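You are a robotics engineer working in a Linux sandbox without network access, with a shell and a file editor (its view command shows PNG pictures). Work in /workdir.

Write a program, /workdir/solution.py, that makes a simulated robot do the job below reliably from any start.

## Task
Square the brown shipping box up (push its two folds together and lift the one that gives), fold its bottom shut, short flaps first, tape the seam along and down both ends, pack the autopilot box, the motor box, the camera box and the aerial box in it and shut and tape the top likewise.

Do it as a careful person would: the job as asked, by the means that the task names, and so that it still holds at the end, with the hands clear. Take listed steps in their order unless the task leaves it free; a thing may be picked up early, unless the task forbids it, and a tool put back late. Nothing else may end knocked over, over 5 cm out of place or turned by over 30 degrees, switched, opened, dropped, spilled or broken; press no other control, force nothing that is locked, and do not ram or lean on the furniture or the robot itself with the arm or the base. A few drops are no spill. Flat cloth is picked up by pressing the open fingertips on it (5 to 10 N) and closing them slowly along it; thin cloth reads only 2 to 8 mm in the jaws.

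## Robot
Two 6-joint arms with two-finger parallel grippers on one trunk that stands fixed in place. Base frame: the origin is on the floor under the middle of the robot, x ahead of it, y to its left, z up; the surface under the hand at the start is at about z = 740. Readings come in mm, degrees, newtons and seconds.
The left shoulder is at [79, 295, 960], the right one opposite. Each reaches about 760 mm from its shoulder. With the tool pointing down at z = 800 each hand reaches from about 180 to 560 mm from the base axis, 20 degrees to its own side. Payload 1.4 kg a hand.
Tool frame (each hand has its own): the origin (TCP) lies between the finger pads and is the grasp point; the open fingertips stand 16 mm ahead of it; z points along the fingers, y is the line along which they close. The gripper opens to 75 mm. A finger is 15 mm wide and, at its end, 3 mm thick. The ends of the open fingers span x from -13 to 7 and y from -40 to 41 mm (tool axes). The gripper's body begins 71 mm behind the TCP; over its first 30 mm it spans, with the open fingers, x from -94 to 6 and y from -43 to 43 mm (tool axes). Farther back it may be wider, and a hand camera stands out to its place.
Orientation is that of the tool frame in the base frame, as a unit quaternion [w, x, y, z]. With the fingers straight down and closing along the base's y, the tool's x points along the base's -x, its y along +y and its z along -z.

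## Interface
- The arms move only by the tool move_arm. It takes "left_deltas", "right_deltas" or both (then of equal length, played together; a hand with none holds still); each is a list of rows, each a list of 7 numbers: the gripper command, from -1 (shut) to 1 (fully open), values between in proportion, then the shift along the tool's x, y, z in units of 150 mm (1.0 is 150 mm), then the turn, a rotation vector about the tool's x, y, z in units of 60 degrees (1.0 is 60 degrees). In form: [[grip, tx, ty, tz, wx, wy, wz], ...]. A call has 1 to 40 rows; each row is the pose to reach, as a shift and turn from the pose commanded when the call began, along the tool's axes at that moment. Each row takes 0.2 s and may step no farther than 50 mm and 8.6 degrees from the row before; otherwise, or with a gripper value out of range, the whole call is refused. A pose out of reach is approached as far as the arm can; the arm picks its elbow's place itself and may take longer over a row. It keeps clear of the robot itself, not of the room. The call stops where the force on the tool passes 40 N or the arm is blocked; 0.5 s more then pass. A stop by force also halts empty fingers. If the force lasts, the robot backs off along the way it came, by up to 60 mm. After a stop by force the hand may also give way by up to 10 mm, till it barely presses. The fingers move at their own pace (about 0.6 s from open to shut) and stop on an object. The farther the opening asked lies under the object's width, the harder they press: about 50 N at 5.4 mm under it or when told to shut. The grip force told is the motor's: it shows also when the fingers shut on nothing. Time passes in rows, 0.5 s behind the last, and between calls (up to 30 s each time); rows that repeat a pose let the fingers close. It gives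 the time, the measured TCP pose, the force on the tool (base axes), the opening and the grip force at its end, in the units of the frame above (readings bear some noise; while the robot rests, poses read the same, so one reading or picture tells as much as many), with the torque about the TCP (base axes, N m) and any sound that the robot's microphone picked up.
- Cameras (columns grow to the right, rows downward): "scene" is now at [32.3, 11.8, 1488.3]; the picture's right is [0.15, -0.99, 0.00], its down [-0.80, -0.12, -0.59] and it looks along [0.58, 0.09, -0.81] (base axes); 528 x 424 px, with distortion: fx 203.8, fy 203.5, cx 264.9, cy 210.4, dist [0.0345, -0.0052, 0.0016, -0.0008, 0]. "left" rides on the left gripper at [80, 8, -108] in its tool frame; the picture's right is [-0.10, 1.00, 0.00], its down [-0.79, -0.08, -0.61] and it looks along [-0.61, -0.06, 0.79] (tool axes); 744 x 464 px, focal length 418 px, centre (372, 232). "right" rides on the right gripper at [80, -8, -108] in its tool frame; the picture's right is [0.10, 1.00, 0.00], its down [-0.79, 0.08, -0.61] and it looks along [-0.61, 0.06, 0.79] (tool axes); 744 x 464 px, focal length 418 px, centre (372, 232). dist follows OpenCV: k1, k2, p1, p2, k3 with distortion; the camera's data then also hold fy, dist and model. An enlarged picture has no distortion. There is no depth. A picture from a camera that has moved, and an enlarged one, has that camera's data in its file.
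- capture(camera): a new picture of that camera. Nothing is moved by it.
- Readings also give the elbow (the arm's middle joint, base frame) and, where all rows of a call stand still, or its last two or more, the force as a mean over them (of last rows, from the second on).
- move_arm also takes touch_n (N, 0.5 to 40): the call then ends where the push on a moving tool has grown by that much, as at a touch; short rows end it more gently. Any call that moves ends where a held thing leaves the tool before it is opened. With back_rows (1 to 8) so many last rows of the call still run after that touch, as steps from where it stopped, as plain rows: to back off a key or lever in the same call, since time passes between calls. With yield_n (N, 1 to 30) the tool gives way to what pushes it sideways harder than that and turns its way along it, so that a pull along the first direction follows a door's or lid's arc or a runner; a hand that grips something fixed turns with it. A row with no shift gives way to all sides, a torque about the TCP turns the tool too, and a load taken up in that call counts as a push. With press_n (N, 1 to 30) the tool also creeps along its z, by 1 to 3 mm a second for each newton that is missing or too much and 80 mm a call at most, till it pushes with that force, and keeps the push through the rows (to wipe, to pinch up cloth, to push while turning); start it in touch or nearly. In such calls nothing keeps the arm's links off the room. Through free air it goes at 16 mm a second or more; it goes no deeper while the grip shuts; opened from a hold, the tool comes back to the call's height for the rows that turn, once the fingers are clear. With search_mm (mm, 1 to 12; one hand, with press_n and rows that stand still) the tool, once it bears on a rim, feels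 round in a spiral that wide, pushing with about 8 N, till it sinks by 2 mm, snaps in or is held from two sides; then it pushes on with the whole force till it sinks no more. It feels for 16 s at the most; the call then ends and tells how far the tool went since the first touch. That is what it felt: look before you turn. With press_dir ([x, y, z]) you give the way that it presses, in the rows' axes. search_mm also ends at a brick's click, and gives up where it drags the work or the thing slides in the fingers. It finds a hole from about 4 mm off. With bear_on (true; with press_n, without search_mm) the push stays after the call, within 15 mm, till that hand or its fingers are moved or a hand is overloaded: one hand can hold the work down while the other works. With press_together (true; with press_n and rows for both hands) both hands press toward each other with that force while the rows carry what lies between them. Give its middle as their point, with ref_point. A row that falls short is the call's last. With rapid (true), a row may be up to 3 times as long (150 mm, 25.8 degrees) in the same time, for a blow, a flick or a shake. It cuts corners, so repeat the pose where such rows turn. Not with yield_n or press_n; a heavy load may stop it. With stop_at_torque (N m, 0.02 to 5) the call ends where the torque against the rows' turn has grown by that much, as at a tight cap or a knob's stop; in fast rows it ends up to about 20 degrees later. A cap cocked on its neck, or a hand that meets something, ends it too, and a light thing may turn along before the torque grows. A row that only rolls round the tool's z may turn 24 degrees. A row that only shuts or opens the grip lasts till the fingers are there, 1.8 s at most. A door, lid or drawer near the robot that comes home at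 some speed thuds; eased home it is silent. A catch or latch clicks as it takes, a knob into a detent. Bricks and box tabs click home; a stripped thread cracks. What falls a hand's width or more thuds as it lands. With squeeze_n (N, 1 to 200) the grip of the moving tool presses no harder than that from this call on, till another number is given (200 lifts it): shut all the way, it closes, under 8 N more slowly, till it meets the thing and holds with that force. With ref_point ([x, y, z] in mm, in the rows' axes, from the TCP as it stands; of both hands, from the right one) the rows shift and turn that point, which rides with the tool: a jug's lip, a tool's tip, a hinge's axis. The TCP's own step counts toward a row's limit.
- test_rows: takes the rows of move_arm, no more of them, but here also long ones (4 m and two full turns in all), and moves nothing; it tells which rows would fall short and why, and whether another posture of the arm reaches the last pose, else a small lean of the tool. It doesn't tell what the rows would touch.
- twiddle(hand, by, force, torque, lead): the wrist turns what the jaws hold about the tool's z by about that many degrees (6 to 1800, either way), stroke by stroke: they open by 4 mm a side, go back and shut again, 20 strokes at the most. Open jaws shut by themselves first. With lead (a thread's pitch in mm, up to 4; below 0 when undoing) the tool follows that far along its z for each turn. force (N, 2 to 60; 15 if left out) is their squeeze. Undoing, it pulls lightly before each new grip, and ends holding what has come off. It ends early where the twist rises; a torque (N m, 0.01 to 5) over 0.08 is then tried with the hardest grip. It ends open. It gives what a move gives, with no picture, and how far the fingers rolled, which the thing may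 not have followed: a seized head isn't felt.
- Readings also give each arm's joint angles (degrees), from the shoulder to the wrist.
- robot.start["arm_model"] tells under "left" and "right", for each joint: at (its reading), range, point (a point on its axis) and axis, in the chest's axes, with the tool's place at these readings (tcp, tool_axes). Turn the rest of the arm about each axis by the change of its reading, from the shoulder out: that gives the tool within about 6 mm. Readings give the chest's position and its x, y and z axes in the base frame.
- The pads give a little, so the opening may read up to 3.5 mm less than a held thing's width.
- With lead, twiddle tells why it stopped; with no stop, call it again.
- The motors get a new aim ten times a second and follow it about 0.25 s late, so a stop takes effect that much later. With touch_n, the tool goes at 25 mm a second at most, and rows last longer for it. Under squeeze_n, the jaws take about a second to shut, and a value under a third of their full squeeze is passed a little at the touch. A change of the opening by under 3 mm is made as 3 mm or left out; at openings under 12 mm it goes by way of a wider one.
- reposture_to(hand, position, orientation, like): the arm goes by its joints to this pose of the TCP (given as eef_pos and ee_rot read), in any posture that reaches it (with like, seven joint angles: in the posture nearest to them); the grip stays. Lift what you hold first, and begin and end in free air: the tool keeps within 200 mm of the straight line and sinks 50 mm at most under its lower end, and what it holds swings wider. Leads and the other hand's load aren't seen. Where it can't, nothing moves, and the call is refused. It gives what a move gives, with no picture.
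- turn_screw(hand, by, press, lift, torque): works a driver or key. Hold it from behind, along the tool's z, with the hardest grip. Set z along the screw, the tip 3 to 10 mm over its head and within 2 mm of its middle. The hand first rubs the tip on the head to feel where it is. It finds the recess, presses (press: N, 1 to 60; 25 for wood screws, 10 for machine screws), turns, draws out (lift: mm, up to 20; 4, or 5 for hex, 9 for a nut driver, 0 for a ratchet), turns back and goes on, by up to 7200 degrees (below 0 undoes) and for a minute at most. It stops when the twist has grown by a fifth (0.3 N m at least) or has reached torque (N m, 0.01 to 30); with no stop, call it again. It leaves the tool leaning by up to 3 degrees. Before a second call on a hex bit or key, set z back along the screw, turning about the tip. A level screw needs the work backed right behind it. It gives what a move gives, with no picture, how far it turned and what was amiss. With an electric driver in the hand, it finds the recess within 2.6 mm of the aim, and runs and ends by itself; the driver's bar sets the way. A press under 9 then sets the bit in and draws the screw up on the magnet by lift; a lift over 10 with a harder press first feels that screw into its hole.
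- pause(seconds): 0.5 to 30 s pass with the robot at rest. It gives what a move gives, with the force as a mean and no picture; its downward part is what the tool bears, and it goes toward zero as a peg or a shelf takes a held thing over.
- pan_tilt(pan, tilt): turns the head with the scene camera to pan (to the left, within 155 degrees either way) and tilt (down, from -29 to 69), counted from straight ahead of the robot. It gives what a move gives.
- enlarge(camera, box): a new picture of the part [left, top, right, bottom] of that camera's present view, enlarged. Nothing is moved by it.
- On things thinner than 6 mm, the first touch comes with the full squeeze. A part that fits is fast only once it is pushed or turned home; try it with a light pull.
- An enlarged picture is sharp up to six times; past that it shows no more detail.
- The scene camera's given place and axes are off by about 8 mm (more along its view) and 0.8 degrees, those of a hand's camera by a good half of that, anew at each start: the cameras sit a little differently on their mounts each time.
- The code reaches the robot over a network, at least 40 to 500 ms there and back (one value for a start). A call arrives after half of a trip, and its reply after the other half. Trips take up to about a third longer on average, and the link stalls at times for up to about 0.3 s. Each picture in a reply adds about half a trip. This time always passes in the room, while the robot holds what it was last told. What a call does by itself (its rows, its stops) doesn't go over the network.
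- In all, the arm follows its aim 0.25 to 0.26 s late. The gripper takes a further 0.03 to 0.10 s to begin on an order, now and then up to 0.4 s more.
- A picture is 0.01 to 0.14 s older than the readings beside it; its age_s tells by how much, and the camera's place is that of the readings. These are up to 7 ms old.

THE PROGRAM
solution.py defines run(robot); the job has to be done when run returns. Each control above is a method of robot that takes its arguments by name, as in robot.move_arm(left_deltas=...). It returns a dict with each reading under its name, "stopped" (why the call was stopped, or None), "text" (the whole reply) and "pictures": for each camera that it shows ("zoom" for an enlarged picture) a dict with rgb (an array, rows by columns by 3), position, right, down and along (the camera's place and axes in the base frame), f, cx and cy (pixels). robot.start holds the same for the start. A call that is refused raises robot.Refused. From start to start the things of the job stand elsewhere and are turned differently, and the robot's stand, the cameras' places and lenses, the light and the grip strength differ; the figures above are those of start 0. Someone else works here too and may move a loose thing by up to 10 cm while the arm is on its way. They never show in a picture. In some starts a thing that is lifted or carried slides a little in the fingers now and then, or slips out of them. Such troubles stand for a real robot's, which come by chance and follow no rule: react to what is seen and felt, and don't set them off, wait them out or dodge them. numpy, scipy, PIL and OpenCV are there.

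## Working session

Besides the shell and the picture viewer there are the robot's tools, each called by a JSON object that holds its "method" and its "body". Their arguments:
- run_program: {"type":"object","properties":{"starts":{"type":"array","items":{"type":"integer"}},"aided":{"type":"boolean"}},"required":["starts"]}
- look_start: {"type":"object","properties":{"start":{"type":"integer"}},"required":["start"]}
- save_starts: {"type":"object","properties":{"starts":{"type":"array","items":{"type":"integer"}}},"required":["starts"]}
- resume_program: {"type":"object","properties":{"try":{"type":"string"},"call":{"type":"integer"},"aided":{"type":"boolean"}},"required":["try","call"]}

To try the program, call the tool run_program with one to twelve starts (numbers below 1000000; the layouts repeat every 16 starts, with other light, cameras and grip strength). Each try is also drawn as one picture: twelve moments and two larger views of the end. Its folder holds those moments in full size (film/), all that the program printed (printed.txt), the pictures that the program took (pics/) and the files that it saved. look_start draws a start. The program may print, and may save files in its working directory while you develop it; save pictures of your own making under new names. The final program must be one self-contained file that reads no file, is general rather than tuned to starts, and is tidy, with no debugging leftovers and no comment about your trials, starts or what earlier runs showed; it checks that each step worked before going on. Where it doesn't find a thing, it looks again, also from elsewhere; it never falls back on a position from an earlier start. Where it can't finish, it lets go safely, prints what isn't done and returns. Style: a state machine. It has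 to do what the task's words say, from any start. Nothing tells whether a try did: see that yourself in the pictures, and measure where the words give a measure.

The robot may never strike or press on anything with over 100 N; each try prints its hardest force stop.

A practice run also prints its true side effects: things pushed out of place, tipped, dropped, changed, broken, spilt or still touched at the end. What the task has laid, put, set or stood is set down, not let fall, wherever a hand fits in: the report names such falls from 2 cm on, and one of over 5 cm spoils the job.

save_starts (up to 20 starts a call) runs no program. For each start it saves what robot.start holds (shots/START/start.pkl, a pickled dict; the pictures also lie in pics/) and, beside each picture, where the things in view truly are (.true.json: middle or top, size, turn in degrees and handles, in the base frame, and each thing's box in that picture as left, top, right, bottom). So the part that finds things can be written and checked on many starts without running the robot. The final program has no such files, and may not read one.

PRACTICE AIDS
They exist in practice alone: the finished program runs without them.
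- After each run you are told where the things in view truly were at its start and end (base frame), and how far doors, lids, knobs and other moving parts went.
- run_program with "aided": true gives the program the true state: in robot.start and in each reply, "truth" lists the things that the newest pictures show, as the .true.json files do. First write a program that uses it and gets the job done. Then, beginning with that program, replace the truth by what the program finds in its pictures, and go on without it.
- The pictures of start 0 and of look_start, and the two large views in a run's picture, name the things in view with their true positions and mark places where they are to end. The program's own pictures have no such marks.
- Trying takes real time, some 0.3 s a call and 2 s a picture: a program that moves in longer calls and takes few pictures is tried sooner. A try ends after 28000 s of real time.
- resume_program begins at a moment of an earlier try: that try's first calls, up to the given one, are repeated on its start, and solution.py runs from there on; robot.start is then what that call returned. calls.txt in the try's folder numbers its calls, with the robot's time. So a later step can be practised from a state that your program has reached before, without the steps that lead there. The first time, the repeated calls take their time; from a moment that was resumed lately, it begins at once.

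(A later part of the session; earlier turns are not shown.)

```bash
cd /workdir && head -c 29000 src/c_job.py
```

```text
# ---------------------------------------------------------------- the job

HEAD = -12, 57
WORKSPACE = corners((200, 760), (-760, 480), (TABLE,))
PARKED = {LEFT: vec(-62, -10, 110, 70, 90, 0), RIGHT: vec(-85, -10, 110, 70, 90, 0)}
ASIDE = vec(-25, -8, 104, 66, 90, 0)
SURE = 0.7
GENTLE, FIRM = 16, 200
# The jaws in the axes of the gun as it hangs in them, the roller's push, and the length of tape that one rip unwinds.
HUNG, ROLLING, RIP = lean(0, 17) @ rz(180), 8.5, 18.6
RIM = {'bottom': WALL + FLAP, 'top': WALL + CARD}
# Where each small box goes (along and across the big one), how the tool tilts and leans, and where along it it is held.
PACKING = {'autopilot': (54, 36, 15, 20, -30), 'motor': (-16, -37, 2, -19, 8),
           'camera': (53, -38, 15, -19, -22), 'aerial': (-48, 42, -10, 20, 27)}


def crease(angle):
    """The moment (N mm) that holds a short flap at an angle."""
    return np.interp(angle, [0, 22, 60, 95, 160], [50, 140, 210, 220, 240])


class Stretch:
    """A way of the roller over a face of the box, counted from the middle of its top, and the gun's pitch along it."""

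    def __init__(self, start, ahead, inward, length, pitches):
        self.start, self.ahead, self.inward = vec(*start), vec(*ahead), vec(*inward)
        self.length, self.pitches = length, pitches

    def spot(self, along, off=0.0):
        pitch = np.interp(along, (self.length / 2, self.length), self.pitches)
        return self.start + along * self.ahead - off * self.inward, pitch


BRINK = Stretch((85, -55, 12), (-1, 0, 0), -UP, 10, (85, 85))
FAR_WALL = Stretch((125.5, 0, -46), UP, (-1, 0, 0), 44, (85, 85))
SEAM = Stretch((103, 0, 12), (-1, 0, 0), -UP, 212, (85, 30))
NEAR_WALL = Stretch((-125.5, 0, -9), -UP, (1, 0, 0), 55, (26, 34))


class Grasp:
    """How the jaws sit on a small box, in that box's axes."""

    def __init__(self, item, turn, tilt, side=0.0, along=0.0):
        self.R = lean(turn, tilt, side)
        self.width = item.form[0] if abs(sin(turn)) > 0.7 else item.form[1]
        self.point = rz(turn) @ (along, 0, max(item.form[2] - 10.0, 22.0))
        self.wide = gap(self.width + 32)

    def aim(self, place, grip):
        return Aim(place.at(*self.point), place.R @ self.R, grip)

    def holds(self, hand):
        return self.width - 9 < hand.width < self.width + 5

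    def bulk(self, item):
        radius = item.form[2] / 2
        spots = corners(*((radius - size / 2, size / 2 - radius) for size in item.form[:2]), (radius,))
        return np.c_[(spots - self.point) @ self.R, np.full(len(spots), radius + 3)]


class Job:
    """The state machine: each state does one step, checks it, and names the next state."""

    def __init__(self, robot):
        self.rig = Rig(robot)
        self.left, self.right = self.hands = self.rig.hands
        self.eye = Eye(robot, self.hands)
        self.box = Thing('shipping box', 'brown', tube, (2.0, FLAP), 360)
        self.gun = Thing('tape gun', 'orange', gun, (), 360)
        self.loose = [Thing(name, colour, cuboid, size) for name, (colour, size) in ITEMS.items()]
        self.end, self.stretch = 'bottom', None
        self.roller, self.drift, self.rolled, self.ripped_at, self.rips = None, 0.0, 0.0, 0.0, 0
        self.ground = self.station = self.packing = self.taping = self.gun_home = None
        self.held = self.grasp = self.gun_jaws = None

    # ------------------------------------------------------------ moving about and looking

    def blocks(self, *but):
        things = [t for t in [self.box, self.gun] + self.loose if t.place and t not in but and t is not self.held]
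        return [thing.block() for thing in things]

    def travel(self, aims, *but):
        self.rig.travel(aims, self.blocks(*but))

    def stand_aside(self, *hands):
        self.travel({h: h.posed(ASIDE, SHUT) for h in hands or self.hands})

    def park(self, *hands):
        self.travel({h: h.posed(PARKED[h.side], SHUT) for h in hands or self.hands})

    def look_for(self, thing, points, margin):
        """A picture in which the tape gun, whose colours would mislead, is blanked out unless it is what is sought."""
        view = self.eye.look(points, margin)
        if self.gun.place and self.gun is not thing and self.gun is not self.held:
            view.hide(self.gun.solids(), 10)
        return view

    def glance(self, thing, loose=()):
        """Looks for a thing at and round its last place. Tells whether it is there, and notes where."""
        last = thing.place
        view = self.look_for(thing, np.concatenate(thing.solids()), 115)
        fit = view.find(thing, [last], loose)
        if fit[0] < 0.8 or not fit[1].near(last, 20, 12):
            fit = max(fit, view.find(thing, self.seeds(thing, view), loose), key=lambda f: f[0])
        if fit[0] >= SURE:
            self.note(thing, *fit[1:])
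        return fit[0] >= SURE

    @staticmethod
    def seeds(thing, view):
        """Places from which to fit a thing: on each patch of its colour, turned every way."""
        middle = np.concatenate(thing.solids(Place(0, 0, 0))).mean(axis=0)
        spots = view.blobs(thing.colour, middle[2], 8000 if thing.colour == 'brown' else 150)[:3]
        return [Place(*spot[:2], yaw).moved(*-middle[:2]) for spot in spots for yaw in range(0, thing.period, 45)]

    @staticmethod
    def note(thing, place, form):
        last = thing.place or place
        if thing.shape is tube and form[0] < 15 and abs(wrap(place.yaw - last.yaw)) > 90:
            place = place.moved(WIDTH, 0, 180)
        thing.place, thing.form = Place(place.x, place.y, last.yaw + wrap(place.yaw - last.yaw, thing.period)), form

    def search(self, thing, view, loose=()):
        """Looks for a thing in a picture of the whole table, and then closely."""
        for seed in self.seeds(thing, view)[::thing.period // 45]:
            near = [s for s in self.seeds(thing, view) if s.near(seed, 250 if thing is self.box else 120, 360)]
            self.note(thing, *view.find(thing, near, loose)[1:])
            if self.glance(thing, loose):
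                return True
        return False

    def locate(self, thing, loose=()):
        """Finds a thing anew: near its last place, else all over the table with the arms out of the way."""
        if not (thing.place and self.glance(thing, loose)):
            self.park()
            if not self.search(thing, self.look_for(thing, WORKSPACE, 0), loose):
                raise Trouble('the %s is not to be seen' % thing.name)
        return thing.place

    def find_box(self, loose=()):
        self.stand_aside()
        return self.locate(self.box, loose)

    def approach(self, thing, aims):
        """Takes hands next to a thing, and makes sure that it has not been moved meanwhile."""
        self.travel(aims)
        was = thing.place
        if self.glance(thing) and not thing.place.near(was, 22, 9):
            raise Moved('the %s has been moved' % thing.name)
        thing.place = was

    def sight(self, item):
        """Where a small box lies, and how high, as the left hand over it sees it: that cancels the hand's errors."""
        seen = Thing(item.name, item.colour, cuboid, item.form + (0.0,))
        agreement, place, form = self.eye.from_hand(self.left).find(seen, [item.place], (0, 0, 0, 6))
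        if agreement < 0.6 or not place.near(item.place, 36, 14) or abs(form[3]) > 25:
            raise Moved('the %s box is no longer where it was' % item.name)
        return place, np.clip(form[3], -8, 8) * 0.6

    def sight_held(self, item, grasp):
        """How the small box in the left hand is off its aim, as the scene camera sees it: a shift and a turn."""
        aim = self.left.aim
        solid = aim.p + (item.solids(Place(0, 0, 0))[0] - UP * TABLE - grasp.point) @ grasp.R @ aim.R.T
        middle = Place(*solid.mean(axis=0)[:2], 0)
        held = Thing(item.name, item.colour, lambda place: [place.all(middle.local(solid))])
        agreement, place, _ = self.look_for(item, solid, 70).find(held, [middle])
        log('   held', round(agreement, 2), place.p - middle.p, round(place.yaw), DEV['truth'].get(item.name + ' box', {}).get('centre', 0) - solid.mean(axis=0))
        if agreement < 0.6 or not place.near(middle, 35, 15):
            return np.zeros(3), 0.0
        return place.p - middle.p, place.yaw

    def on_table(self, place, length, width):
        """The share of a rectangle that lies on bare table, or on things that will have gone."""
        spots = np.meshgrid(np.linspace(-length / 2, length / 2, 9), np.linspace(-width / 2, width / 2, 9), 0.0)
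        cells = np.int32((place.all(np.reshape(spots, (3, -1)).T)[:, :2] + (0, 1000)) / 5)
        return self.ground[tuple(np.clip(cells, 0, np.array(self.ground.shape) - 1).T)].mean()

    # ------------------------------------------------------------ getting ready

    def calibrate(self):
        """Shows the fingertips to the scene camera, to learn how its place and the hands' readings differ."""
        self.eye.turn(*HEAD)
        sightings = []
        for x, y, z, heading, tilt in ((370, 120, 965, 70, 65), (530, 100, 850, 72, 58), (350, 100, 850, 80, 55),
                                       (420, 270, 850, 65, 58)):
            tips = {h: vec(x, y * h.side - 40, z) for h in self.hands}
            self.travel({h: point_aim(tip, lean(-heading * h.side, tilt)) for h, tip in tips.items()})
            for h in self.hands:
                view = self.eye.look(h.point(), 130)
                pixel = view.fingertip(h)
                if pixel is not None:
                    sightings.append((view, h, h.point(), pixel))
        self.eye.calibrate(sightings)
        return 'survey'

    def survey(self):
        """Finds every thing and the free table, and chooses where to work."""
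        self.park()
        self.locate(self.gun)
        view = self.look_for(self.box, WORKSPACE, 0)
        for thing in [self.box] + self.loose:
            if not self.search(thing, view):
                self.locate(thing)
        self.tell_ends()
        self.gun_home = self.gun.place
        grid = np.stack(np.meshgrid(np.arange(0, 1000, 5.0), np.arange(-1000, 1000, 5.0), TABLE, indexing='ij'), -1)[:, :, 0]
        ground = view.sample(view.any('beige'), grid) > 0.5
        for thing in [self.box] + self.loose:
            ground |= view.sample(cv2.dilate(view.cover(thing.solids()), np.ones((9, 9), np.uint8)), grid) > 0.5
        self.ground = cv2.medianBlur(ground.astype(np.uint8), 5)
        x = max((458, 468, 448), key=lambda x: round(self.on_table(Place(x, -125, -90), 400, 284), 2))
        self.station = Place(x, -50, -90)
        self.taping = {'bottom': Place(min(x - 8, 450), -50, -33), 'top': Place(x - 8, -115, -36)}
        self.packing = max(Place(390, 15, -90), Place(398, 22, -90), key=lambda place: self.on_table(place, 227, 157))
        return 'clear'

    def tell_ends(self):
        """The slots between the flat box's upper flaps lie nearer to its left fold, which tells its ends apart."""
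        view = self.eye.look(self.box.solids()[0], 20)

        def darkness(place):
            spots = np.stack(np.meshgrid(np.arange(15.0, 66), np.r_[-112:-65, 65:112], 7.0), -1)[:, :, 0]
            light = view.sample(view.light, place.all(spots))
            return np.mean(np.median(light, axis=1) - light.min(axis=1))

        self.box.place = max(self.box.place, self.box.place.moved(WIDTH, 0, 180), key=darkness)

    # ------------------------------------------------------------ carrying the small boxes

    def lane(self):
        """The room that the shipping box and the hands round it will need."""
        steps = [self.box.place.moved(75, 0).toward(self.station.moved(75, 0), s).moved(-75, 0) for s in np.linspace(0, 1, 7)]
        work = Block(Place(0, 0, 0), [corners((150, 600), (-330, 150), (TABLE, TABLE + 250))])
        return [work] + [self.box.block(place) for place in steps]

    def packing_block(self):
        return Block(self.packing, carton(self.packing, RIM['top']))

    def fits(self, item, grasp, place, blocks):
        """Whether the left hand can come down on a small box at a place, and go up again."""
        down = grasp.aim(place, grasp.wide)
        aims = down, down.shifted(UP * 50)
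        return (self.left.leeway(*aims) > 2.5 and (down.p + down.R @ LENS)[2] > TABLE + 34
                and all(np.all(self.left.room(aim, blocks)[1:] > 2) for aim in aims))

    def grasps(self, item, place, blocks):
        """The grasps that the left hand can take on a small box, the straightest first."""
        turns = (0, 180, 90, 270) if item.form[0] < 60 else (0, 180)
        options = product(turns, (0, 15, -15, 30, 42, 50), (0, 8, -8, 16, -16))
        for option in sorted(options, key=lambda o: o[0] % 180 / 20 + abs(o[1]) / 5 + abs(o[2])):
            if self.fits(item, Grasp(item, *option), place, blocks):
                yield Grasp(item, *option)

    def packing_grasp(self, item, place, blocks):
        _, _, tilt, _, along = PACKING[item.name]
        grasps = [Grasp(item, turn, tilt, 0, along) for turn in (0, 180)]
        return next((g for g in grasps if self.fits(item, g, place, blocks + [self.packing_block()])), None)

    def spots(self, item, keep_off):
        """Free places for a small box, with room for the fingers; first those from which it can be packed at once."""
        def outline(thing, place, finger_room):
            sizes = thing.form[0] + finger_room * 0.7, thing.form[1] + finger_room * 2
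            return place.all(corners(*(np.linspace(-size / 2, size / 2, 6) for size in sizes), (1,)))

        others, second = [t for t in self.loose if t is not item], []
        blocks, margins = [t.block() for t in others], [Block(t.place, [outline(t, t.place, 33)]) for t in others]
        places = [Place(x, y, yaw) for x in range(280, 640, 10) for y in range(200, 420, 15) for yaw in (-90, 0)]
        for place in sorted(places, key=lambda p: p.x + abs(p.y - 265) / 2 + (p.yaw + 90) / 6):
            bare, wide = outline(item, place, 0), outline(item, place, 33)
            if (all(block.distance(bare).min() > 20 for block in keep_off) and all(m.distance(bare).min() > 0 for m in margins)
                    and all(block.distance(wide).min() > 0 for block in blocks)
                    and self.on_table(place, item.form[0] + 36, item.form[1] + 36) == 1):
                if self.packing_grasp(item, place, blocks):
                    yield place
                else:
                    second.append(place)
        yield from (place for place in second[::5] if next(self.grasps(item, place, blocks + [self.packing_block()]), None))

    def shift(self, item, keep_off):
        """Carries a small box to a free place. Tells whether there was a way."""
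        blocks, spots = self.blocks(item), self.spots(item, keep_off)
        places = []
        for count in (6, 400):
            places += [spot.moved(0, 0, turn) for spot in islice(spots, count) for turn in (0, 180)]
            for grasp, place in product(islice(self.grasps(item, item.place, blocks), 6), places):
                if self.fits(item, grasp, place, blocks):
                    self.pick(item, grasp)
                    self.put(item, grasp, place)
                    return True
        return False

    def pick(self, item, grasp):
        h, rig = self.left, self.rig
        self.travel({h: grasp.aim(item.place, grasp.wide).shifted(UP * 50)})
        rig.settle(h, tries=1)
        place, lift = self.sight(item)
        down = grasp.aim(place, grasp.wide).shifted(UP * lift)
        rig.do({h: down.shifted(UP * 36)}, Leg({h: down}, step=12))
        rig.settle(h, tries=2)
        if h.error()[2] < 9:
            rig.do(Leg({h: Aim(grip=SHUT)}, rows=6), squeeze_n=GENTLE)
        if not grasp.holds(h):
            rig.do(Leg({h: Aim(grip=1.0)}, rows=3), {h: down.shifted(UP * 50, 1.0)}, squeeze_n=FIRM)
            raise Trouble('the %s box was missed' % item.name)
        self.held, self.grasp = item, grasp
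        h.bear(1.2, bulk=grasp.bulk(item))
        rig.do(Leg({h: down.shifted(UP * 50, SHUT)}, step=20))

    def put(self, item, grasp, place):
        h, rig = self.left, self.rig
        down = grasp.aim(place, SHUT)
        self.travel({h: down.shifted(UP * 50)})
        rig.do(Leg({h: down.shifted(UP * 10)}, step=16), Leg({h: down.shifted(-UP * 2)}, step=6))
        h.bear()
        item.place, self.held = place, None
        rig.do(Leg({h: Aim(grip=gap(grasp.width + 24))}, rows=3), Leg({h: Aim(down.p + UP * 50)}, step=25), squeeze_n=FIRM)

    def clear(self):
        """Takes the small boxes that are in the way to the left of the table."""
        lane = self.lane()
        self.park(self.left)
        for item in self.loose:
            self.locate(item)
        in_way = [item for item in self.loose
                  if min(block.distance(item.solids()[0]).min() for block in lane) < 12
                  or not next(self.grasps(item, item.place, [self.packing_block()]), None)]
        if not in_way:
            return 'drag'
        if not any(self.shift(item, lane) for item in sorted(in_way, key=lambda item: -item.place.y)):
            raise Trouble('the %s box cannot be moved out of the way' % in_way[0].name)
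        return 'clear'

    # ------------------------------------------------------------ squaring the box up

    def drag(self):
        """Slides the flat box to the station under the fingertips, stroke by stroke."""
        place = self.find_box()
        if place.near(self.station, 11, 3):
            return 'square'
        start, goal = place.moved(75, 0), self.station.moved(75, 0)
        end = start.toward(goal, min(1.0, 48 / max(abs(wrap(goal.yaw - start.yaw)), 1)))
        holds = self.drag_holds(start, end)
        if not holds:
            end = Place(*start.toward(goal, 0.7).p[:2], start.yaw)
            holds = self.drag_holds(start, end, alone=True)
        if not holds:
            raise Trouble('the flat box is out of reach')

        def tips(share, height, press=0.0, pull=0.0):
            aims = {}
            for h, (spot, tilt) in holds.items():
                tip, way = start.toward(end, share).at(*spot, height), end.at(*spot, 0) - start.at(*spot, 0)
                push = pull * way / max(np.linalg.norm(way), 12) - UP * press
                aims[h] = point_aim(tip, lean(h.azimuth(tip), tilt), SHUT, push)
            return aims

        self.approach(self.box, tips(0, 45))
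        self.rig.do(Leg(tips(0, 7), step=15), Leg(tips(0, 7, 5), rows=2),
                    *(Leg(tips(share, 7, 5, 3), step=16) for share in (0.15, 0.4, 0.7, 1)), Leg(tips(1, 7, 5, 3), rows=2),
                    Leg(tips(1, 7, 5), rows=1), Leg(tips(1, 10), rows=2), tips(1, 50))
        self.box.place = end.moved(-75, 0)
        return 'drag'

    def drag_holds(self, start, end, alone=False):
        """Where on the flat box, and how tilted, the fingers are to press."""
        def holds(h, spots):
            for spot in spots:
                tips = [place.at(*spot, z) for place in (start, end) for z in (7, 50)]
                tilts = [t for t in (5, 15, 25, 35, 43) if h.leeway(*(point_aim(p, lean(h.azimuth(p), t)) for p in tips)) > 4]
                if tilts:
                    yield spot, tilts[0], vec(tips[0][1], tips[2][1])

        if alone:
            options = [{h: hold[:2]} for h in self.hands for hold in holds(h, [(0, 0), (40, 0), (-40, 0)])]
            return min(options, key=lambda o: sum(tilt + abs(spot[0]) for spot, tilt in o.values()), default=None)
        spots = list(product((-140, -80, 0, 80, 140), (-90, 0, 90)))
        pairs = [(a, b) for a, b in product(holds(self.left, spots), holds(self.right, spots)) if min(a[2] - b[2]) > 150]
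        best = min(pairs, key=lambda p: p[0][1] + p[1][1] + np.linalg.norm(np.add(p[0][0], p[1][0])) / 4, default=None)
        return best and {self.left: best[0][:2], self.right: best[1][:2]}

    def raising(self, place, shear, force):
        """The right fingertip's aim as it pushes the lying box's right wall up to an angle."""
        along, across = vec(cos(shear), 0, sin(shear)), vec(-sin(shear), 0, cos(shear))
        if shear <= 90:
            tip, push = WIDTH * along + (4, 0, -np.interp(shear, [10, 90], [4, 18])), vec(-force, 0, 0)
        else:
            tip, push = 130 * along - 4 * across, force * across
        R = place.R @ ry(np.interp(shear, [30, 100], [-3, 10])) @ rz(90) @ DOWN
        return point_aim(place.at(*tip + (113, 0, 0)), R, SHUT, place.R @ push)

    def square(self):
        """Pushes the flat box's two folds together and lifts the right one, till its walls stand."""
        left, right, rig = self.left, self.right, self.rig
        place = self.box.place.moved(0, -4)
        tool = {left: place.R @ ry(-33) @ rz(90) @ DOWN, right: place.R @ ry(-3) @ rz(90) @ DOWN}
        level = {left: 0.0, right: 0.0}

        def tip(h, u, z, push=(0, 0, 0)):
            return point_aim(place.at(u, 0, z + level[h]), tool[h], SHUT, place.R @ push)

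        def squeeze(force, z):
            return Leg({left: tip(left, -113, 0, (0.7 * force, 0, -6 - 0.3 * force)),
                        right: tip(right, 263, z, (-force, 0, 0))}, step=12)

        def arc(shear, force):
            return Leg({left: tip(left, -113, 0, (0.7 * force, 0, -min(6, 2 + force) - 0.3 * force)),
                        right: self.raising(place, shear, force)}, step=15)

        self.approach(self.box, {left: tip(left, -127, 40), right: tip(right, 284, 40)})
        rig.do({left: tip(left, -127, 14), right: tip(right, 284, 14)})
        rig.settle(left, right)
        rig.do(Leg({left: tip(left, -127, -3, (0, 0, -6)), right: tip(right, 284, -3, (0, 0, -5))}, step=8))
        level.update({h: np.clip(h.point()[2] - TABLE, -10, 10) for h in self.hands})
        place = place.moved(place.local(left.point())[0] + 113, 0)
        rig.do({right: tip(right, 296, 6)}, Leg({right: tip(right, 263, 4, (-2, 0, 0))}, step=8), squeeze(4, 3), squeeze(8, 2))
        flat = np.linalg.norm(left.point() - right.point())
        rig.do(squeeze(12, 16))
        for lift in (16, 24):
            rig.do(squeeze(26, lift), Leg(squeeze(26, lift + 3).aims, rows=2))
            rig.do(arc(14, 16), arc(22, 12))
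            if np.linalg.norm(left.point() - right.point()) < flat - 3.5:
                rig.do(arc(35, 8), arc(55, 5), arc(75, 3), arc(90, 2), arc(98, 2))
                rig.wait(3)
                rig.do(arc(75, 0), arc(55, 0), arc(35, 0))
                break
        rig.do(Leg({h: h.aim.shifted(0) for h in self.hands}, rows=2),
               {left: tip(left, -140, 60), right: right.aim.shifted(place.R @ (30, 0, 20))})
        self.box.place, self.box.form = place.moved(0, 4), (45.0, FLAP)
        return 'check_square'

    def check_square(self):
        self.find_box((8, 0))
        shear = self.box.form[0]
        if shear < 25:
            self.box.form = (2.0, FLAP)
            return 'drag'
        return 'overbend' if shear < 84 else 'stand'

    def overbend(self):
        """Pins the box by a flap and bends its walls far over, so that they spring back to square."""
        left, right, rig = self.left, self.right, self.rig
        place, shear = self.box.place, self.box.form[0]
        tool = lean(place.yaw + 65, 42) @ rz(-90)

        def pin(v, z, force=0.0):
            return {left: point_aim(place.at(0, v, z), tool, SHUT, -UP * force)}

        beside = self.raising(place, shear, 0).shifted(place.R @ (28, 0, 0))
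        self.approach(self.box, {**pin(-150, 50), right: beside})
        rig.do(pin(-110, 16))
        rig.settle(left, right)
        rig.do(Leg(pin(-110, 2, 10), step=8))
        for _ in range(2 if shear < 70 else 1):
            rig.do(*(Leg({right: self.raising(place, a, 2)}, step=15) for a in np.linspace(shear, 130, 5)),
                   Leg({right: self.raising(place, 140, 6)}, step=10))
            rig.wait(4)
            rig.do(*(Leg({right: self.raising(place, a, 0)}, step=22) for a in (120, 100, 75)))
            shear = 80
        rig.do(Leg(pin(-110, 4), rows=2), {**pin(-150, 50), right: right.aim.shifted(place.R @ (25, 0, 15))})
        self.box.form = (88.0, FLAP)
        return 'check_square'
```

```bash
cd /workdir && tail -c +29001 src/c_job.py
```

```text
(no output)
```

```bash
cd /workdir && head -c 28000 src/d_job.py
```

```text
    # ------------------------------------------------------------ turning the box over

    def stand(self):
        """Pinches both near short flaps of the lying box and turns it a quarter over, so that they point up."""
        rig, foot, skew = self.rig, WALL / 2 + FLAP, 58 * cos(self.box.form[0])
        lying = self.box.place.moved(0, max(0.0, 445 - self.box.place.x))
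        standing = Place(418, -25, -90)

        def pinch(angle, pitch, grip=SHUT, lift=0.0):
            place = lying.moved(skew, 0).toward(standing, angle / 90)
            turn = rz(place.yaw + 90) @ ry(angle)
            middle = place.at(0, 0, foot * sin(angle) + 77 * cos(angle) + lift)
            return {h: Aim(middle + turn @ (-108, 111 * h.side, -13), turn @ lean(0, 90 - pitch), grip) for h in self.hands}

        def entering(v, inward, heading, pitch, up=0.0):
            return {h: point_aim(lying.at(skew - h.side * (111 - inward), v, 57 + up),
                                 lean(lying.yaw + 90 - heading * h.side, 90 - pitch), gap(50), at=TIP - (0, 25 * h.side, 0))
                    for h in self.hands}

        self.approach(self.box, entering(-139, -45, 45, 38, 25))
        rig.do(entering(-139, -10, 45, 35))
        rig.settle(*self.hands)
        rig.do(Leg(entering(-139, 17, 45, 35), step=20), Leg(entering(-120, 22, 32, 30), step=15),
               Leg(entering(-110, 24, 20, 27), step=15), Leg(pinch(0, 27, gap(50)), step=12))
        rig.settle(*self.hands, tries=1)
        rig.do(Leg(pinch(0, 27), rows=4))
        if not all(1.0 < h.width < 9 for h in self.hands):
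            raise Trouble('a short flap was missed')
        rig.do(*(pinch(angle, 27, lift=3) for angle in (15, 30, 45)))
        for h in self.hands:
            rig.do(Leg({h: pinch(45, 27, gap(14), 3)[h]}, rows=3), {h: pinch(45, -12, gap(14), 3)[h]})
            rig.settle(h, tries=1)
            rig.do(Leg({h: Aim(grip=SHUT)}, rows=3))
        rig.do(*(pinch(angle, -12, lift=9) for angle in (60, 75, 90)))
        rig.settle(*self.hands, tries=1)
        rig.do(Leg(pinch(90, -12, lift=-1), step=5), Leg(pinch(90, -12, gap(30), -1), rows=3),
               {h: aim.back(50) for h, aim in pinch(90, -12, gap(30)).items()})
        return 'check_stand'

    def check_stand(self):
        """Tells whether the box stands or still lies."""
        self.stand_aside()
        standing = Thing(self.box.name, 'brown', carton, (RIM['bottom'], 0.0, 0.0, 0.0))
        standing.place = self.box.place
        view = self.look_for(self.box, np.concatenate(standing.solids()), 140)
        agreement = {thing: view.find(thing, self.seeds(thing, view))[0] for thing in (standing, self.box)}
        log('   stands', agreement.values())
        if agreement[self.box] > agreement[standing]:
            return 'check_square'
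        self.box = standing
        return 'short_flaps'

    def turn(self):
        """Turns the shut box between two fingertips till both hands reach its end walls."""
        start = self.find_box()
        if abs(start.yaw + 90) < 37:
            return 'turn_over'
        goal = Place(start.x, start.y, max(start.yaw - 45, -63))

        def tips(share, off, up=0.0):
            place = start.toward(goal, share)
            return {self.left: point_aim(place.at(45, 81 + off, 152 + up), lean(place.yaw, 55, -14)),
                    self.right: point_aim(place.at(-80, -81 - off, 152 + up), lean(place.yaw + 90, 40))}

        self.approach(self.box, tips(0, 24, 50))
        self.rig.do(tips(0, 20), *(Leg(tips(share, 0), step=12) for share in (0, 0.3, 0.6, 1)), tips(1, 0),
                    tips(1, 20), tips(1, 24, 50))
        self.box.place = goal
        return 'turn'

    def turn_over(self):
        """Lifts the shut box by two fingertips, lets it swing round them, and rolls it on till it stands open end up."""
        rig, start = self.rig, self.box.place.moved(0, -58)
        edge = Place(378, self.packing.y, -90)

        def pins(place, z, force, wide=0.0):
            aims = {}
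            for h in self.hands:
                inward = place.R[:, 0] * h.side
                R = place.R @ rx(20 + h.side * np.clip(-90 - place.yaw, -35, 35) / 1.9) @ ry(-33 * h.side) @ rz(90) @ DOWN
                aims[h] = point_aim(place.at(0, 0, z) - inward * (113 + wide), R, SHUT, (inward + UP * 0.05) * force)
            return aims

        def rolling(angle):
            return Leg(pins(edge.moved(0, 157 * cos(angle)), 157 * sin(angle), 8), step=12)

        hanging, end = edge.moved(0, -23), self.packing.moved(0, 58)
        self.approach(self.box, pins(start, 150, 0, 28))
        rig.do(pins(start, 89, 0, 18))
        rig.settle(*self.hands)
        rig.do(Leg(pins(start, 88, 0), step=10), Leg(pins(start, 88, 8), rows=3))
        if abs(np.linalg.norm(self.left.point() - self.right.point()) - 226) > 28:
            raise Trouble('the fingertips do not hold the box')
        rig.do(*(Leg(pins(start.toward(hanging, share), z, 8), step=10) for share, z in ((0.1, 130), (0.3, 160), (0.5, 178), (1, 178))))
        rig.do(*(rolling(angle) for angle in (98, 85, 72, 59, 46, 33)), Leg(pins(end, 89, 8), step=15), pins(end, 89, 8))
        rig.do(Leg(pins(end, 89, 0), rows=2), Leg(pins(end, 95, 0, 35), step=15))
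        self.box.place = self.packing
        return 'check_over'

    def check_over(self):
        """The box has been turned over if its taped end no longer shows."""
        self.find_box()
        if self.tape_seen() > 0.5:
            return 'turn'
        self.end, self.box.form = 'top', (RIM['top'], 0.0, 0.0, 0.0)
        return 'pack'

    def on_flap(self, place, side, angle, spot, tilt, grip, press=0.0):
        """The left jaws across a long flap that is turned in by an angle, at a spot along it and off its hinge."""
        turn = place.R @ rx(side * angle)
        point = place.at(0, 75 * side, self.box.form[0] - 0.5) + turn @ (spot[0], 0, spot[1])
        return Aim(point, turn @ lean(0, tilt), grip, -UP * press)

    def slide(self, goal):
        """Slides and turns the standing box by its right long flap."""
        h, rig, start = self.left, self.rig, self.box.place

        def pinch(share, grip, up=0.0):
            return {h: self.on_flap(start.toward(goal, share), -1, self.box.form[2], (-30, 56 + up), 40, grip)}

        self.approach(self.box, pinch(0, gap(50), 55))
        rig.do(Leg(pinch(0, gap(50)), step=20))
        rig.settle(h, tries=2)
        rig.do(Leg(pinch(0, SHUT), rows=4), *(Leg(pinch(share, SHUT, 2), step=15) for share in (0.3, 0.6, 1)), pinch(1, SHUT))
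        rig.settle(h, tries=2)
        rig.do(Leg(pinch(1, gap(46)), rows=3), pinch(1, gap(46), 55))
        self.box.place = goal

    def swivel(self):
        """Brings the box to where both hands can work along its seam."""
        if self.box.form[2] > 80:
            return 'hold'
        if self.find_box().near(self.taping[self.end], 16, 6):
            return 'long_flaps'
        self.slide(self.taping[self.end])
        return 'swivel'

    # ------------------------------------------------------------ folding the flaps

    def short_flaps(self):
        """Pushes both short flaps in at once, far enough that they stay down."""
        rig, place, rim = self.rig, self.find_box(), self.box.form[0]
        most = 152 if self.end == 'bottom' else 145

        def push(angle, share=1.0, off=3.0, radius=58.0):
            aims = {}
            for h in self.hands:
                inward = place.R[:, 0] * h.side
                along, across = inward * sin(angle) + UP * cos(angle), inward * cos(angle) - UP * sin(angle)
                tip = place.at(0, -5, rim - 4) - inward * 108 + along * radius - across * off
                R = lean(bearing(inward), np.interp(angle, [0, 90, 135, 160], [50, 33, 20, 14]), 15 * h.side)
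                aims[h] = point_aim(tip, R, SHUT, across * share * crease(angle) / radius)
            return aims

        self.approach(self.box, push(0, 0, 50, 62))
        rig.do(push(0, 0, 18))
        rig.settle(*self.hands)
        rig.do(*(Leg(push(a), step=12) for a in (0, 22, 45, 68, 90, 112, 133, most)))
        rig.wait(4)
        depths = [TABLE + rim - h.point()[2] for h in self.hands]
        log('   depths', depths); snap()
        rig.do(push(120, 0.5), push(90, 0), push(50, 0), push(15, 0, 20, 85))
        self.box.form = (rim, 90.0, 0.0, 0.0)
        if min(depths) < 30:
            raise Trouble('a short flap was not creased')
        return 'ready_gun' if self.end == 'bottom' else 'swivel'

    def long_flaps(self):
        """Pinches each long flap at its near end and creases it, bearing down so that the box does not tip."""
        h, rig = self.left, self.rig

        def pinch(angle, grip, back=0.0, press=0.0):
            aim = self.on_flap(self.box.place, side, angle, (-104, 51), tilt, grip, press)
            return {h: aim.back(back) if back else aim}

        for index, side, tilts in ((2, -1, range(72, 55, -2)), (3, 1, range(80, 59, -2))):
            rest = self.box.form[index]
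            for tilt in tilts:
                if h.leeway(*(pinch(angle, SHUT, back)[h] for angle, back in ((rest, 38), (42, 38), (74, 0)))) > 2:
                    break
            self.approach(self.box, pinch(rest, gap(48), 38))
            rig.do(Leg(pinch(rest, gap(48)), step=20))
            rig.settle(h, tries=2)
            rig.do(Leg(pinch(rest, SHUT), rows=4))
            if not 1.0 < h.width < 9:
                raise Trouble('a long flap was missed')
            rig.do(*(pinch(angle, SHUT, press=10) for angle in np.linspace(rest, 74, 4)))
            rig.wait(4)
            snap()
            creased = h.width > 1.0 and h.error()[2] < 28
            rig.do(pinch(42, SHUT, press=6), Leg(pinch(42, SHUT), rows=2), Leg(pinch(42, gap(19)), rows=3), pinch(42, gap(19), 38))
            self.box.form = self.box.form[:index] + (42.0 if creased else 20.0,) + self.box.form[index + 1:]
            if not creased:
                raise Trouble('a long flap was not creased')
        return 'hold'

    def hold(self):
        """Presses both long flaps shut under the spread fingers of the left hand."""
        h, rig, place, rim = self.left, self.rig, self.find_box(), self.box.form[0]
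        if self.box.form[2] > 80 and self.tape_seen() < 0.25:
            self.box.form = (rim, 90.0, 50.0, 50.0)
            place = self.find_box()

        def press(z, opening, force):
            return {h: point_aim(place.at(-56, 0, rim + 1.5 + z), lean(place.yaw, 40), gap(opening), -UP * force)}

        self.approach(self.box, press(90, 75, 0))
        rig.do(press(55, 75, 0))
        rig.settle(h)
        rig.do(Leg(press(38, 75, 5), step=10), Leg(press(24, 58, 12), step=7), Leg(press(3, 46, 18), step=7),
               Leg(press(3, 46, 18), rows=3))
        if abs(h.error()[2]) > 14:
            raise Trouble('the long flaps do not shut')
        self.box.form = (rim, 90.0, 90.0, 90.0)
        self.glance(self.box)
        return 'tape'

    # ------------------------------------------------------------ the tape gun

    def gun_grasp(self, taping):
        """The jaws on the handle, in the gun's axes: turned for taping, or as it can be taken where it first lies."""
        if taping:
            return lean(0, 12) @ rz(180)
        home = self.gun_home
        reaches = [tilt for tilt in (25, 31) if self.right.leeway(Aim(home.at(*HANDLE + UP * 75), lean(home.yaw, tilt))) > 8]
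        return lean(0, min(reaches + [37]))

    def gun_aim(self, place, grip):
        return Aim(place.at(*HANDLE + UP * GUN_MIDDLE), place.R @ self.gun_jaws, grip)

    def take_gun(self, taping):
        h, rig, axes = self.right, self.rig, self.gun_grasp(taping)
        self.park(h)
        self.gun_jaws = axes
        down = self.gun_aim(self.locate(self.gun), gap(60))
        self.approach(self.gun, {h: down.back(60)})
        rig.settle(h)
        rig.do(Leg({h: down}, step=18))
        rig.settle(h, tries=2)
        if h.error()[2] < 9:
            rig.do(Leg({h: Aim(grip=SHUT)}, rows=4))
        if not 16 < h.width < 28:
            rig.do(Leg({h: Aim(grip=gap(60))}, rows=3), {h: down.back(60)})
            raise Trouble('the tape gun was missed')
        parts = vec([*ROLL, 50], [*ROLLER, 20], [105, -30, 0, 30], [-140, -17, 0, 20], [-95, -17, 0, 20])
        h.bear(5.5, vec(55, 17, 0) @ axes, np.c_[(parts[:, :3] - HANDLE) @ axes, parts[:, 3]])
        self.held = self.gun
        rig.do(Leg({h: down.shifted(UP * 40, SHUT)}, rows=3))

    def leave_gun(self, place):
        h, rig = self.right, self.rig
        down = self.gun_aim(place, SHUT)
        self.travel({h: down.shifted(UP * 40)})
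        rig.settle(h, tries=1)
        rig.do(Leg({h: down}, step=8))
        h.bear()
        self.gun.place, self.held = place, None
        rig.do(Leg({h: down}, rows=2), Leg({h: Aim(grip=gap(60))}, rows=3), {h: down.back(70, gap(60))})
        self.stand_aside(h)

    def gun_rest(self):
        """Where the gun waits, turned so that it can be taken for taping."""
        return Place(460, -480, 55).moved(*-HANDLE[:2])

    def ready_gun(self):
        self.park(self.right)
        if self.locate(self.gun).near(self.gun_rest(), 40, 14):
            return 'swivel'
        self.take_gun(False)
        self.leave_gun(self.gun_rest())
        return 'ready_gun'

    def stow_gun(self):
        self.park(self.right)
        if self.locate(self.gun).near(self.gun_home, 25, 12):
            return 'finish'
        self.take_gun(False)
        self.leave_gun(self.gun_home)
        return 'stow_gun'

    # ------------------------------------------------------------ taping

    def roller_aim(self, spot, pitch, push=(0, 0, 0)):
        """The gun's roller at a spot, counted from the middle of the box's top, the gun pitched down by an angle."""
        place = self.box.place
        point = place.at(*spot + vec(0, self.drift, self.box.form[0] + 1.5))
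        return {self.right: point_aim(point, place.R @ ry(pitch) @ rx(90) @ HUNG, SHUT, place.R @ push, self.roller)}

    def eased(self, h):
        return Leg({h: h.aim.shifted(0)}, rows=2)

    def lateness(self, stretch):
        """How much later than thought the roller meets the box. That tells how the gun sits in the hand."""
        h, inward = self.right, self.box.place.R @ stretch.inward
        late = h.error() @ inward
        self.roller = self.roller - h.rot.T @ inward * late
        return late

    def progress(self, stretch):
        spot = self.box.place.local(self.right.point(self.roller)) - UP * (self.box.form[0] + 1.5)
        return (spot - stretch.start) @ stretch.ahead

    def press_roller(self, stretch, along, *before):
        """Presses the roller on a spot of a stretch, and tells whether the tape was heard to take."""
        if not self.rig.go(*before, Leg(self.roller_aim(*stretch.spot(along), ROLLING * stretch.inward), rows=1)):
            raise Trouble('the tape gun is held up')
        self.rolled = along
        return 'rip' in self.rig.heard

    def set_roller(self, stretch, along, *before):
        self.ripped_at = along - 5
        return self.press_roller(stretch, along, *before, Leg(self.roller_aim(*stretch.spot(along)), step=8))

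    def land(self, stretch):
        """Sets the roller on the start of a stretch, again if the box was not where it was thought."""
        self.stretch, self.rips = stretch, 0
        for _ in range(2):
            self.rig.do(self.eased(self.right), self.roller_aim(*stretch.spot(0, 22)))
            self.rig.settle(self.right, tries=2)
            self.rips |= self.set_roller(stretch, 0)
            if abs(self.lateness(stretch)) < 6:
                return

    def seek(self, stretch, along):
        """Sets the roller down to either side of its line till the tape takes."""
        h, first = self.right, self.drift
        for further, drift in ((0, 9), (0, -9), (3, 18), (3, -18), (7, 0), (3, 28), (3, -28), (11, 9), (11, -9)):
            lifted = h.aim.shifted(-14 * self.box.place.R @ stretch.inward)
            self.drift = first + drift
            if self.set_roller(stretch, along + further, self.eased(h), {h: lifted},
                               Leg(self.roller_aim(*stretch.spot(along + further, 14)), rows=2)):
                self.rips += 1
                return
            if h.error() @ self.box.place.R @ stretch.inward > 12:
                break
        self.drift = first
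        raise Trouble('the tape does not take')

    def roll(self, stretch, rips):
        """Rolls on along a stretch till so many rips of the unwinding tape have been heard on it, or it ends."""
        while self.rips < rips and self.progress(stretch) < stretch.length:
            if not self.rips:
                self.seek(stretch, 0)
            elif self.progress(stretch) > self.ripped_at + RIP + 6:
                self.seek(stretch, self.ripped_at + RIP + 3)
            elif self.rolled > self.progress(stretch) + 38:
                raise Trouble('the roller is stuck')
            else:
                if self.press_roller(stretch, self.rolled + 5):
                    self.rips, self.ripped_at = self.rips + 1, self.progress(stretch)
                if self.right.error() @ self.box.place.R @ stretch.inward > 12:
                    return
                self.lateness(stretch)

    def tape(self):
        """Takes the gun, feels with it for the top of the box, and tapes up the far wall."""
        self.take_gun(True)
        self.roller, self.drift = (ROLLER - HANDLE) @ HUNG, 0.0
        self.travel(self.roller_aim(*BRINK.spot(0, 45)))
        self.land(BRINK)
        self.rig.do(self.eased(self.right), self.roller_aim(*BRINK.spot(0, 26)), self.roller_aim((152, 0, 30), 85))
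        self.rig.snaps = 0
        self.land(FAR_WALL)
        self.roll(FAR_WALL, 3)
        self.rig.do(self.eased(self.right), self.roller_aim((140, 0, 0), 85), self.roller_aim((134, 0, 34), 85))
        return 'tape_seam'

    def tape_seam(self):
        """Tapes along the seam; the left hand lets go once the tape holds the flaps."""
        left, place = self.left, self.box.place
        self.land(SEAM)
        self.roll(SEAM, 5)
        self.rig.do(self.eased(left), {left: left.aim.shifted(place.R @ (-45, 25, 25))},
                    {left: left.aim.shifted(place.R @ (-125, 135, 75), SHUT)})
        self.stand_aside(left)
        self.roll(SEAM, 12)
        return 'tape_end'

    def tape_end(self):
        """Pins the box, tapes down the near wall, and tips the gun till its blade cuts the tape."""
        left, right, rig, place, top = self.left, self.right, self.rig, self.box.place, self.box.form[0] + 1.5

        def pin(z, push=(0, 0, 0)):
            return {left: point_aim(place.at(15, 30, top + z), lean(place.yaw - 42, 34), SHUT, place.R @ push)}

        rig.do(self.eased(right), {right: right.aim.shifted(place.R @ (-10, 0, 16))}, self.roller_aim((-145, 0, 26), 26))
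        self.travel(pin(45))
        rig.do(Leg(pin(0), step=15), pin(0, (0, 0, -15)), pin(0, (-3, 0, -15)))
        self.land(NEAR_WALL)
        self.roll(NEAR_WALL, 3)
        whole, spot = self.rips == 3 and not rig.snaps, NEAR_WALL.spot(self.progress(NEAR_WALL) + 3)[0]
        for pitch in (45, 52, 58, 64, 70):
            if not rig.snaps:
                rig.do(self.roller_aim(spot, pitch, (5, 0, 0)))
        rig.do(Leg({right: right.aim.shifted(0), **pin(0, (0, 0, -15))}, rows=2), self.roller_aim(spot + (-27, 0, 10), 50),
               self.roller_aim((-152, 0, 45), 45), Leg(pin(0), rows=3), pin(45))
        self.stretch = None
        self.stand_aside(left)
        self.leave_gun(self.gun_rest())
        self.find_box()
        if not whole or self.tape_seen() < 0.95:
            raise Trouble('the tape is not whole')
        return 'turn' if self.end == 'bottom' else 'stow_gun'

    def tape_seen(self):
        """The share of the seam that shows the tape's colour."""
        view = self.look_for(self.box, self.box.solids()[0], 40)
        spots = np.stack(np.meshgrid(np.arange(-100.0, 101, 4), np.arange(-10.0, 11, 4), self.box.form[0] + CARD), -1)[:, :, 0]
        shares = view.sample(view.any('orange'), self.box.place.all(spots)).mean(axis=0)
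        log('   taped', ''.join(str(int(s * 9)) for s in shares))
        return np.mean(shares > 0.4)

    # ------------------------------------------------------------ packing

    def pack(self):
        """Puts the next small box in."""
        if not self.loose:
            return 'short_flaps'
        h, rig, item = self.left, self.rig, self.loose[0]
        self.park(h)
        place = self.locate(self.box)
        if not place.near(self.packing, 24, 7):
            self.slide(self.packing)
            return 'pack'
        grasp = self.packing_grasp(item, self.locate(item), self.blocks(item))
        if not grasp:
            if not self.shift(item, [self.box.block()]):
                raise Trouble('the %s box cannot be reached' % item.name)
            return 'pack'
        self.pick(item, grasp)
        u, v, tilt, side, along = PACKING[item.name]

        def over(share, up):
            turn = place.R @ rx(side * share)
            middle = place.at(u - 8 * np.sign(u) * (1 - share), v * share, 2 * CARD + up + item.form[1] / 2 * abs(sin(side * share)))
            turn = rz(-twist) @ turn
            return Aim(middle - shift + turn @ (along, 0, grasp.point[2]), turn @ lean(0, max(tilt, (up - 140) / 3)), SHUT)

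        shift, twist = np.zeros(3), 0.0
        self.approach(self.box, {h: over(0.3, 195)})
        rig.settle(h)
        shift, twist = self.sight_held(item, grasp)
        way = [over(0.3, 188), over(0.3, 110), over(0.6, 55), over(1, 15), over(1, -2)]
        down = rig.go(*(Leg({h: aim}, step=step) for aim, step in zip(way, (20, 20, 15, 10, 6))))
        snap('in', ['left'])
        if not grasp.holds(h) or not down or h.error()[2] > 18:
            self.relax()
            rig.go(*(Leg({h: aim}, step=15) for aim in way[::-1] if aim.p[2] > h.aim.p[2] or aim is way[0]))
            raise Trouble('the %s box does not get to the floor' % item.name)
        h.bear()
        self.held, wide = None, gap(grasp.width + 9)
        self.loose.remove(item)
        rig.do(Leg({h: Aim(grip=wide)}, rows=3), Leg({h: over(0.8, 40).shifted(0, wide)}, step=12),
               Leg({h: over(0.4, 100).shifted(0, gap(20))}, step=20), {h: over(0.3, 190).shifted(0, gap(20))}, squeeze_n=FIRM)
        snap('out', ['left'])
        log('   items', {k[:3]: (np.round(place.local(vec(*t['centre']))), round(wrap(t['yaw'] - place.yaw, 180))) for k, t in DEV['truth'].items() if k.endswith(' box') and abs(t['centre'][1]) < 150})
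        return 'pack'

    def finish(self):
        """Takes the hands clear, and makes sure that the tape still holds."""
        self.park()
        self.locate(self.box)
        return None if self.tape_seen() > 0.9 else 'ready_gun'
```

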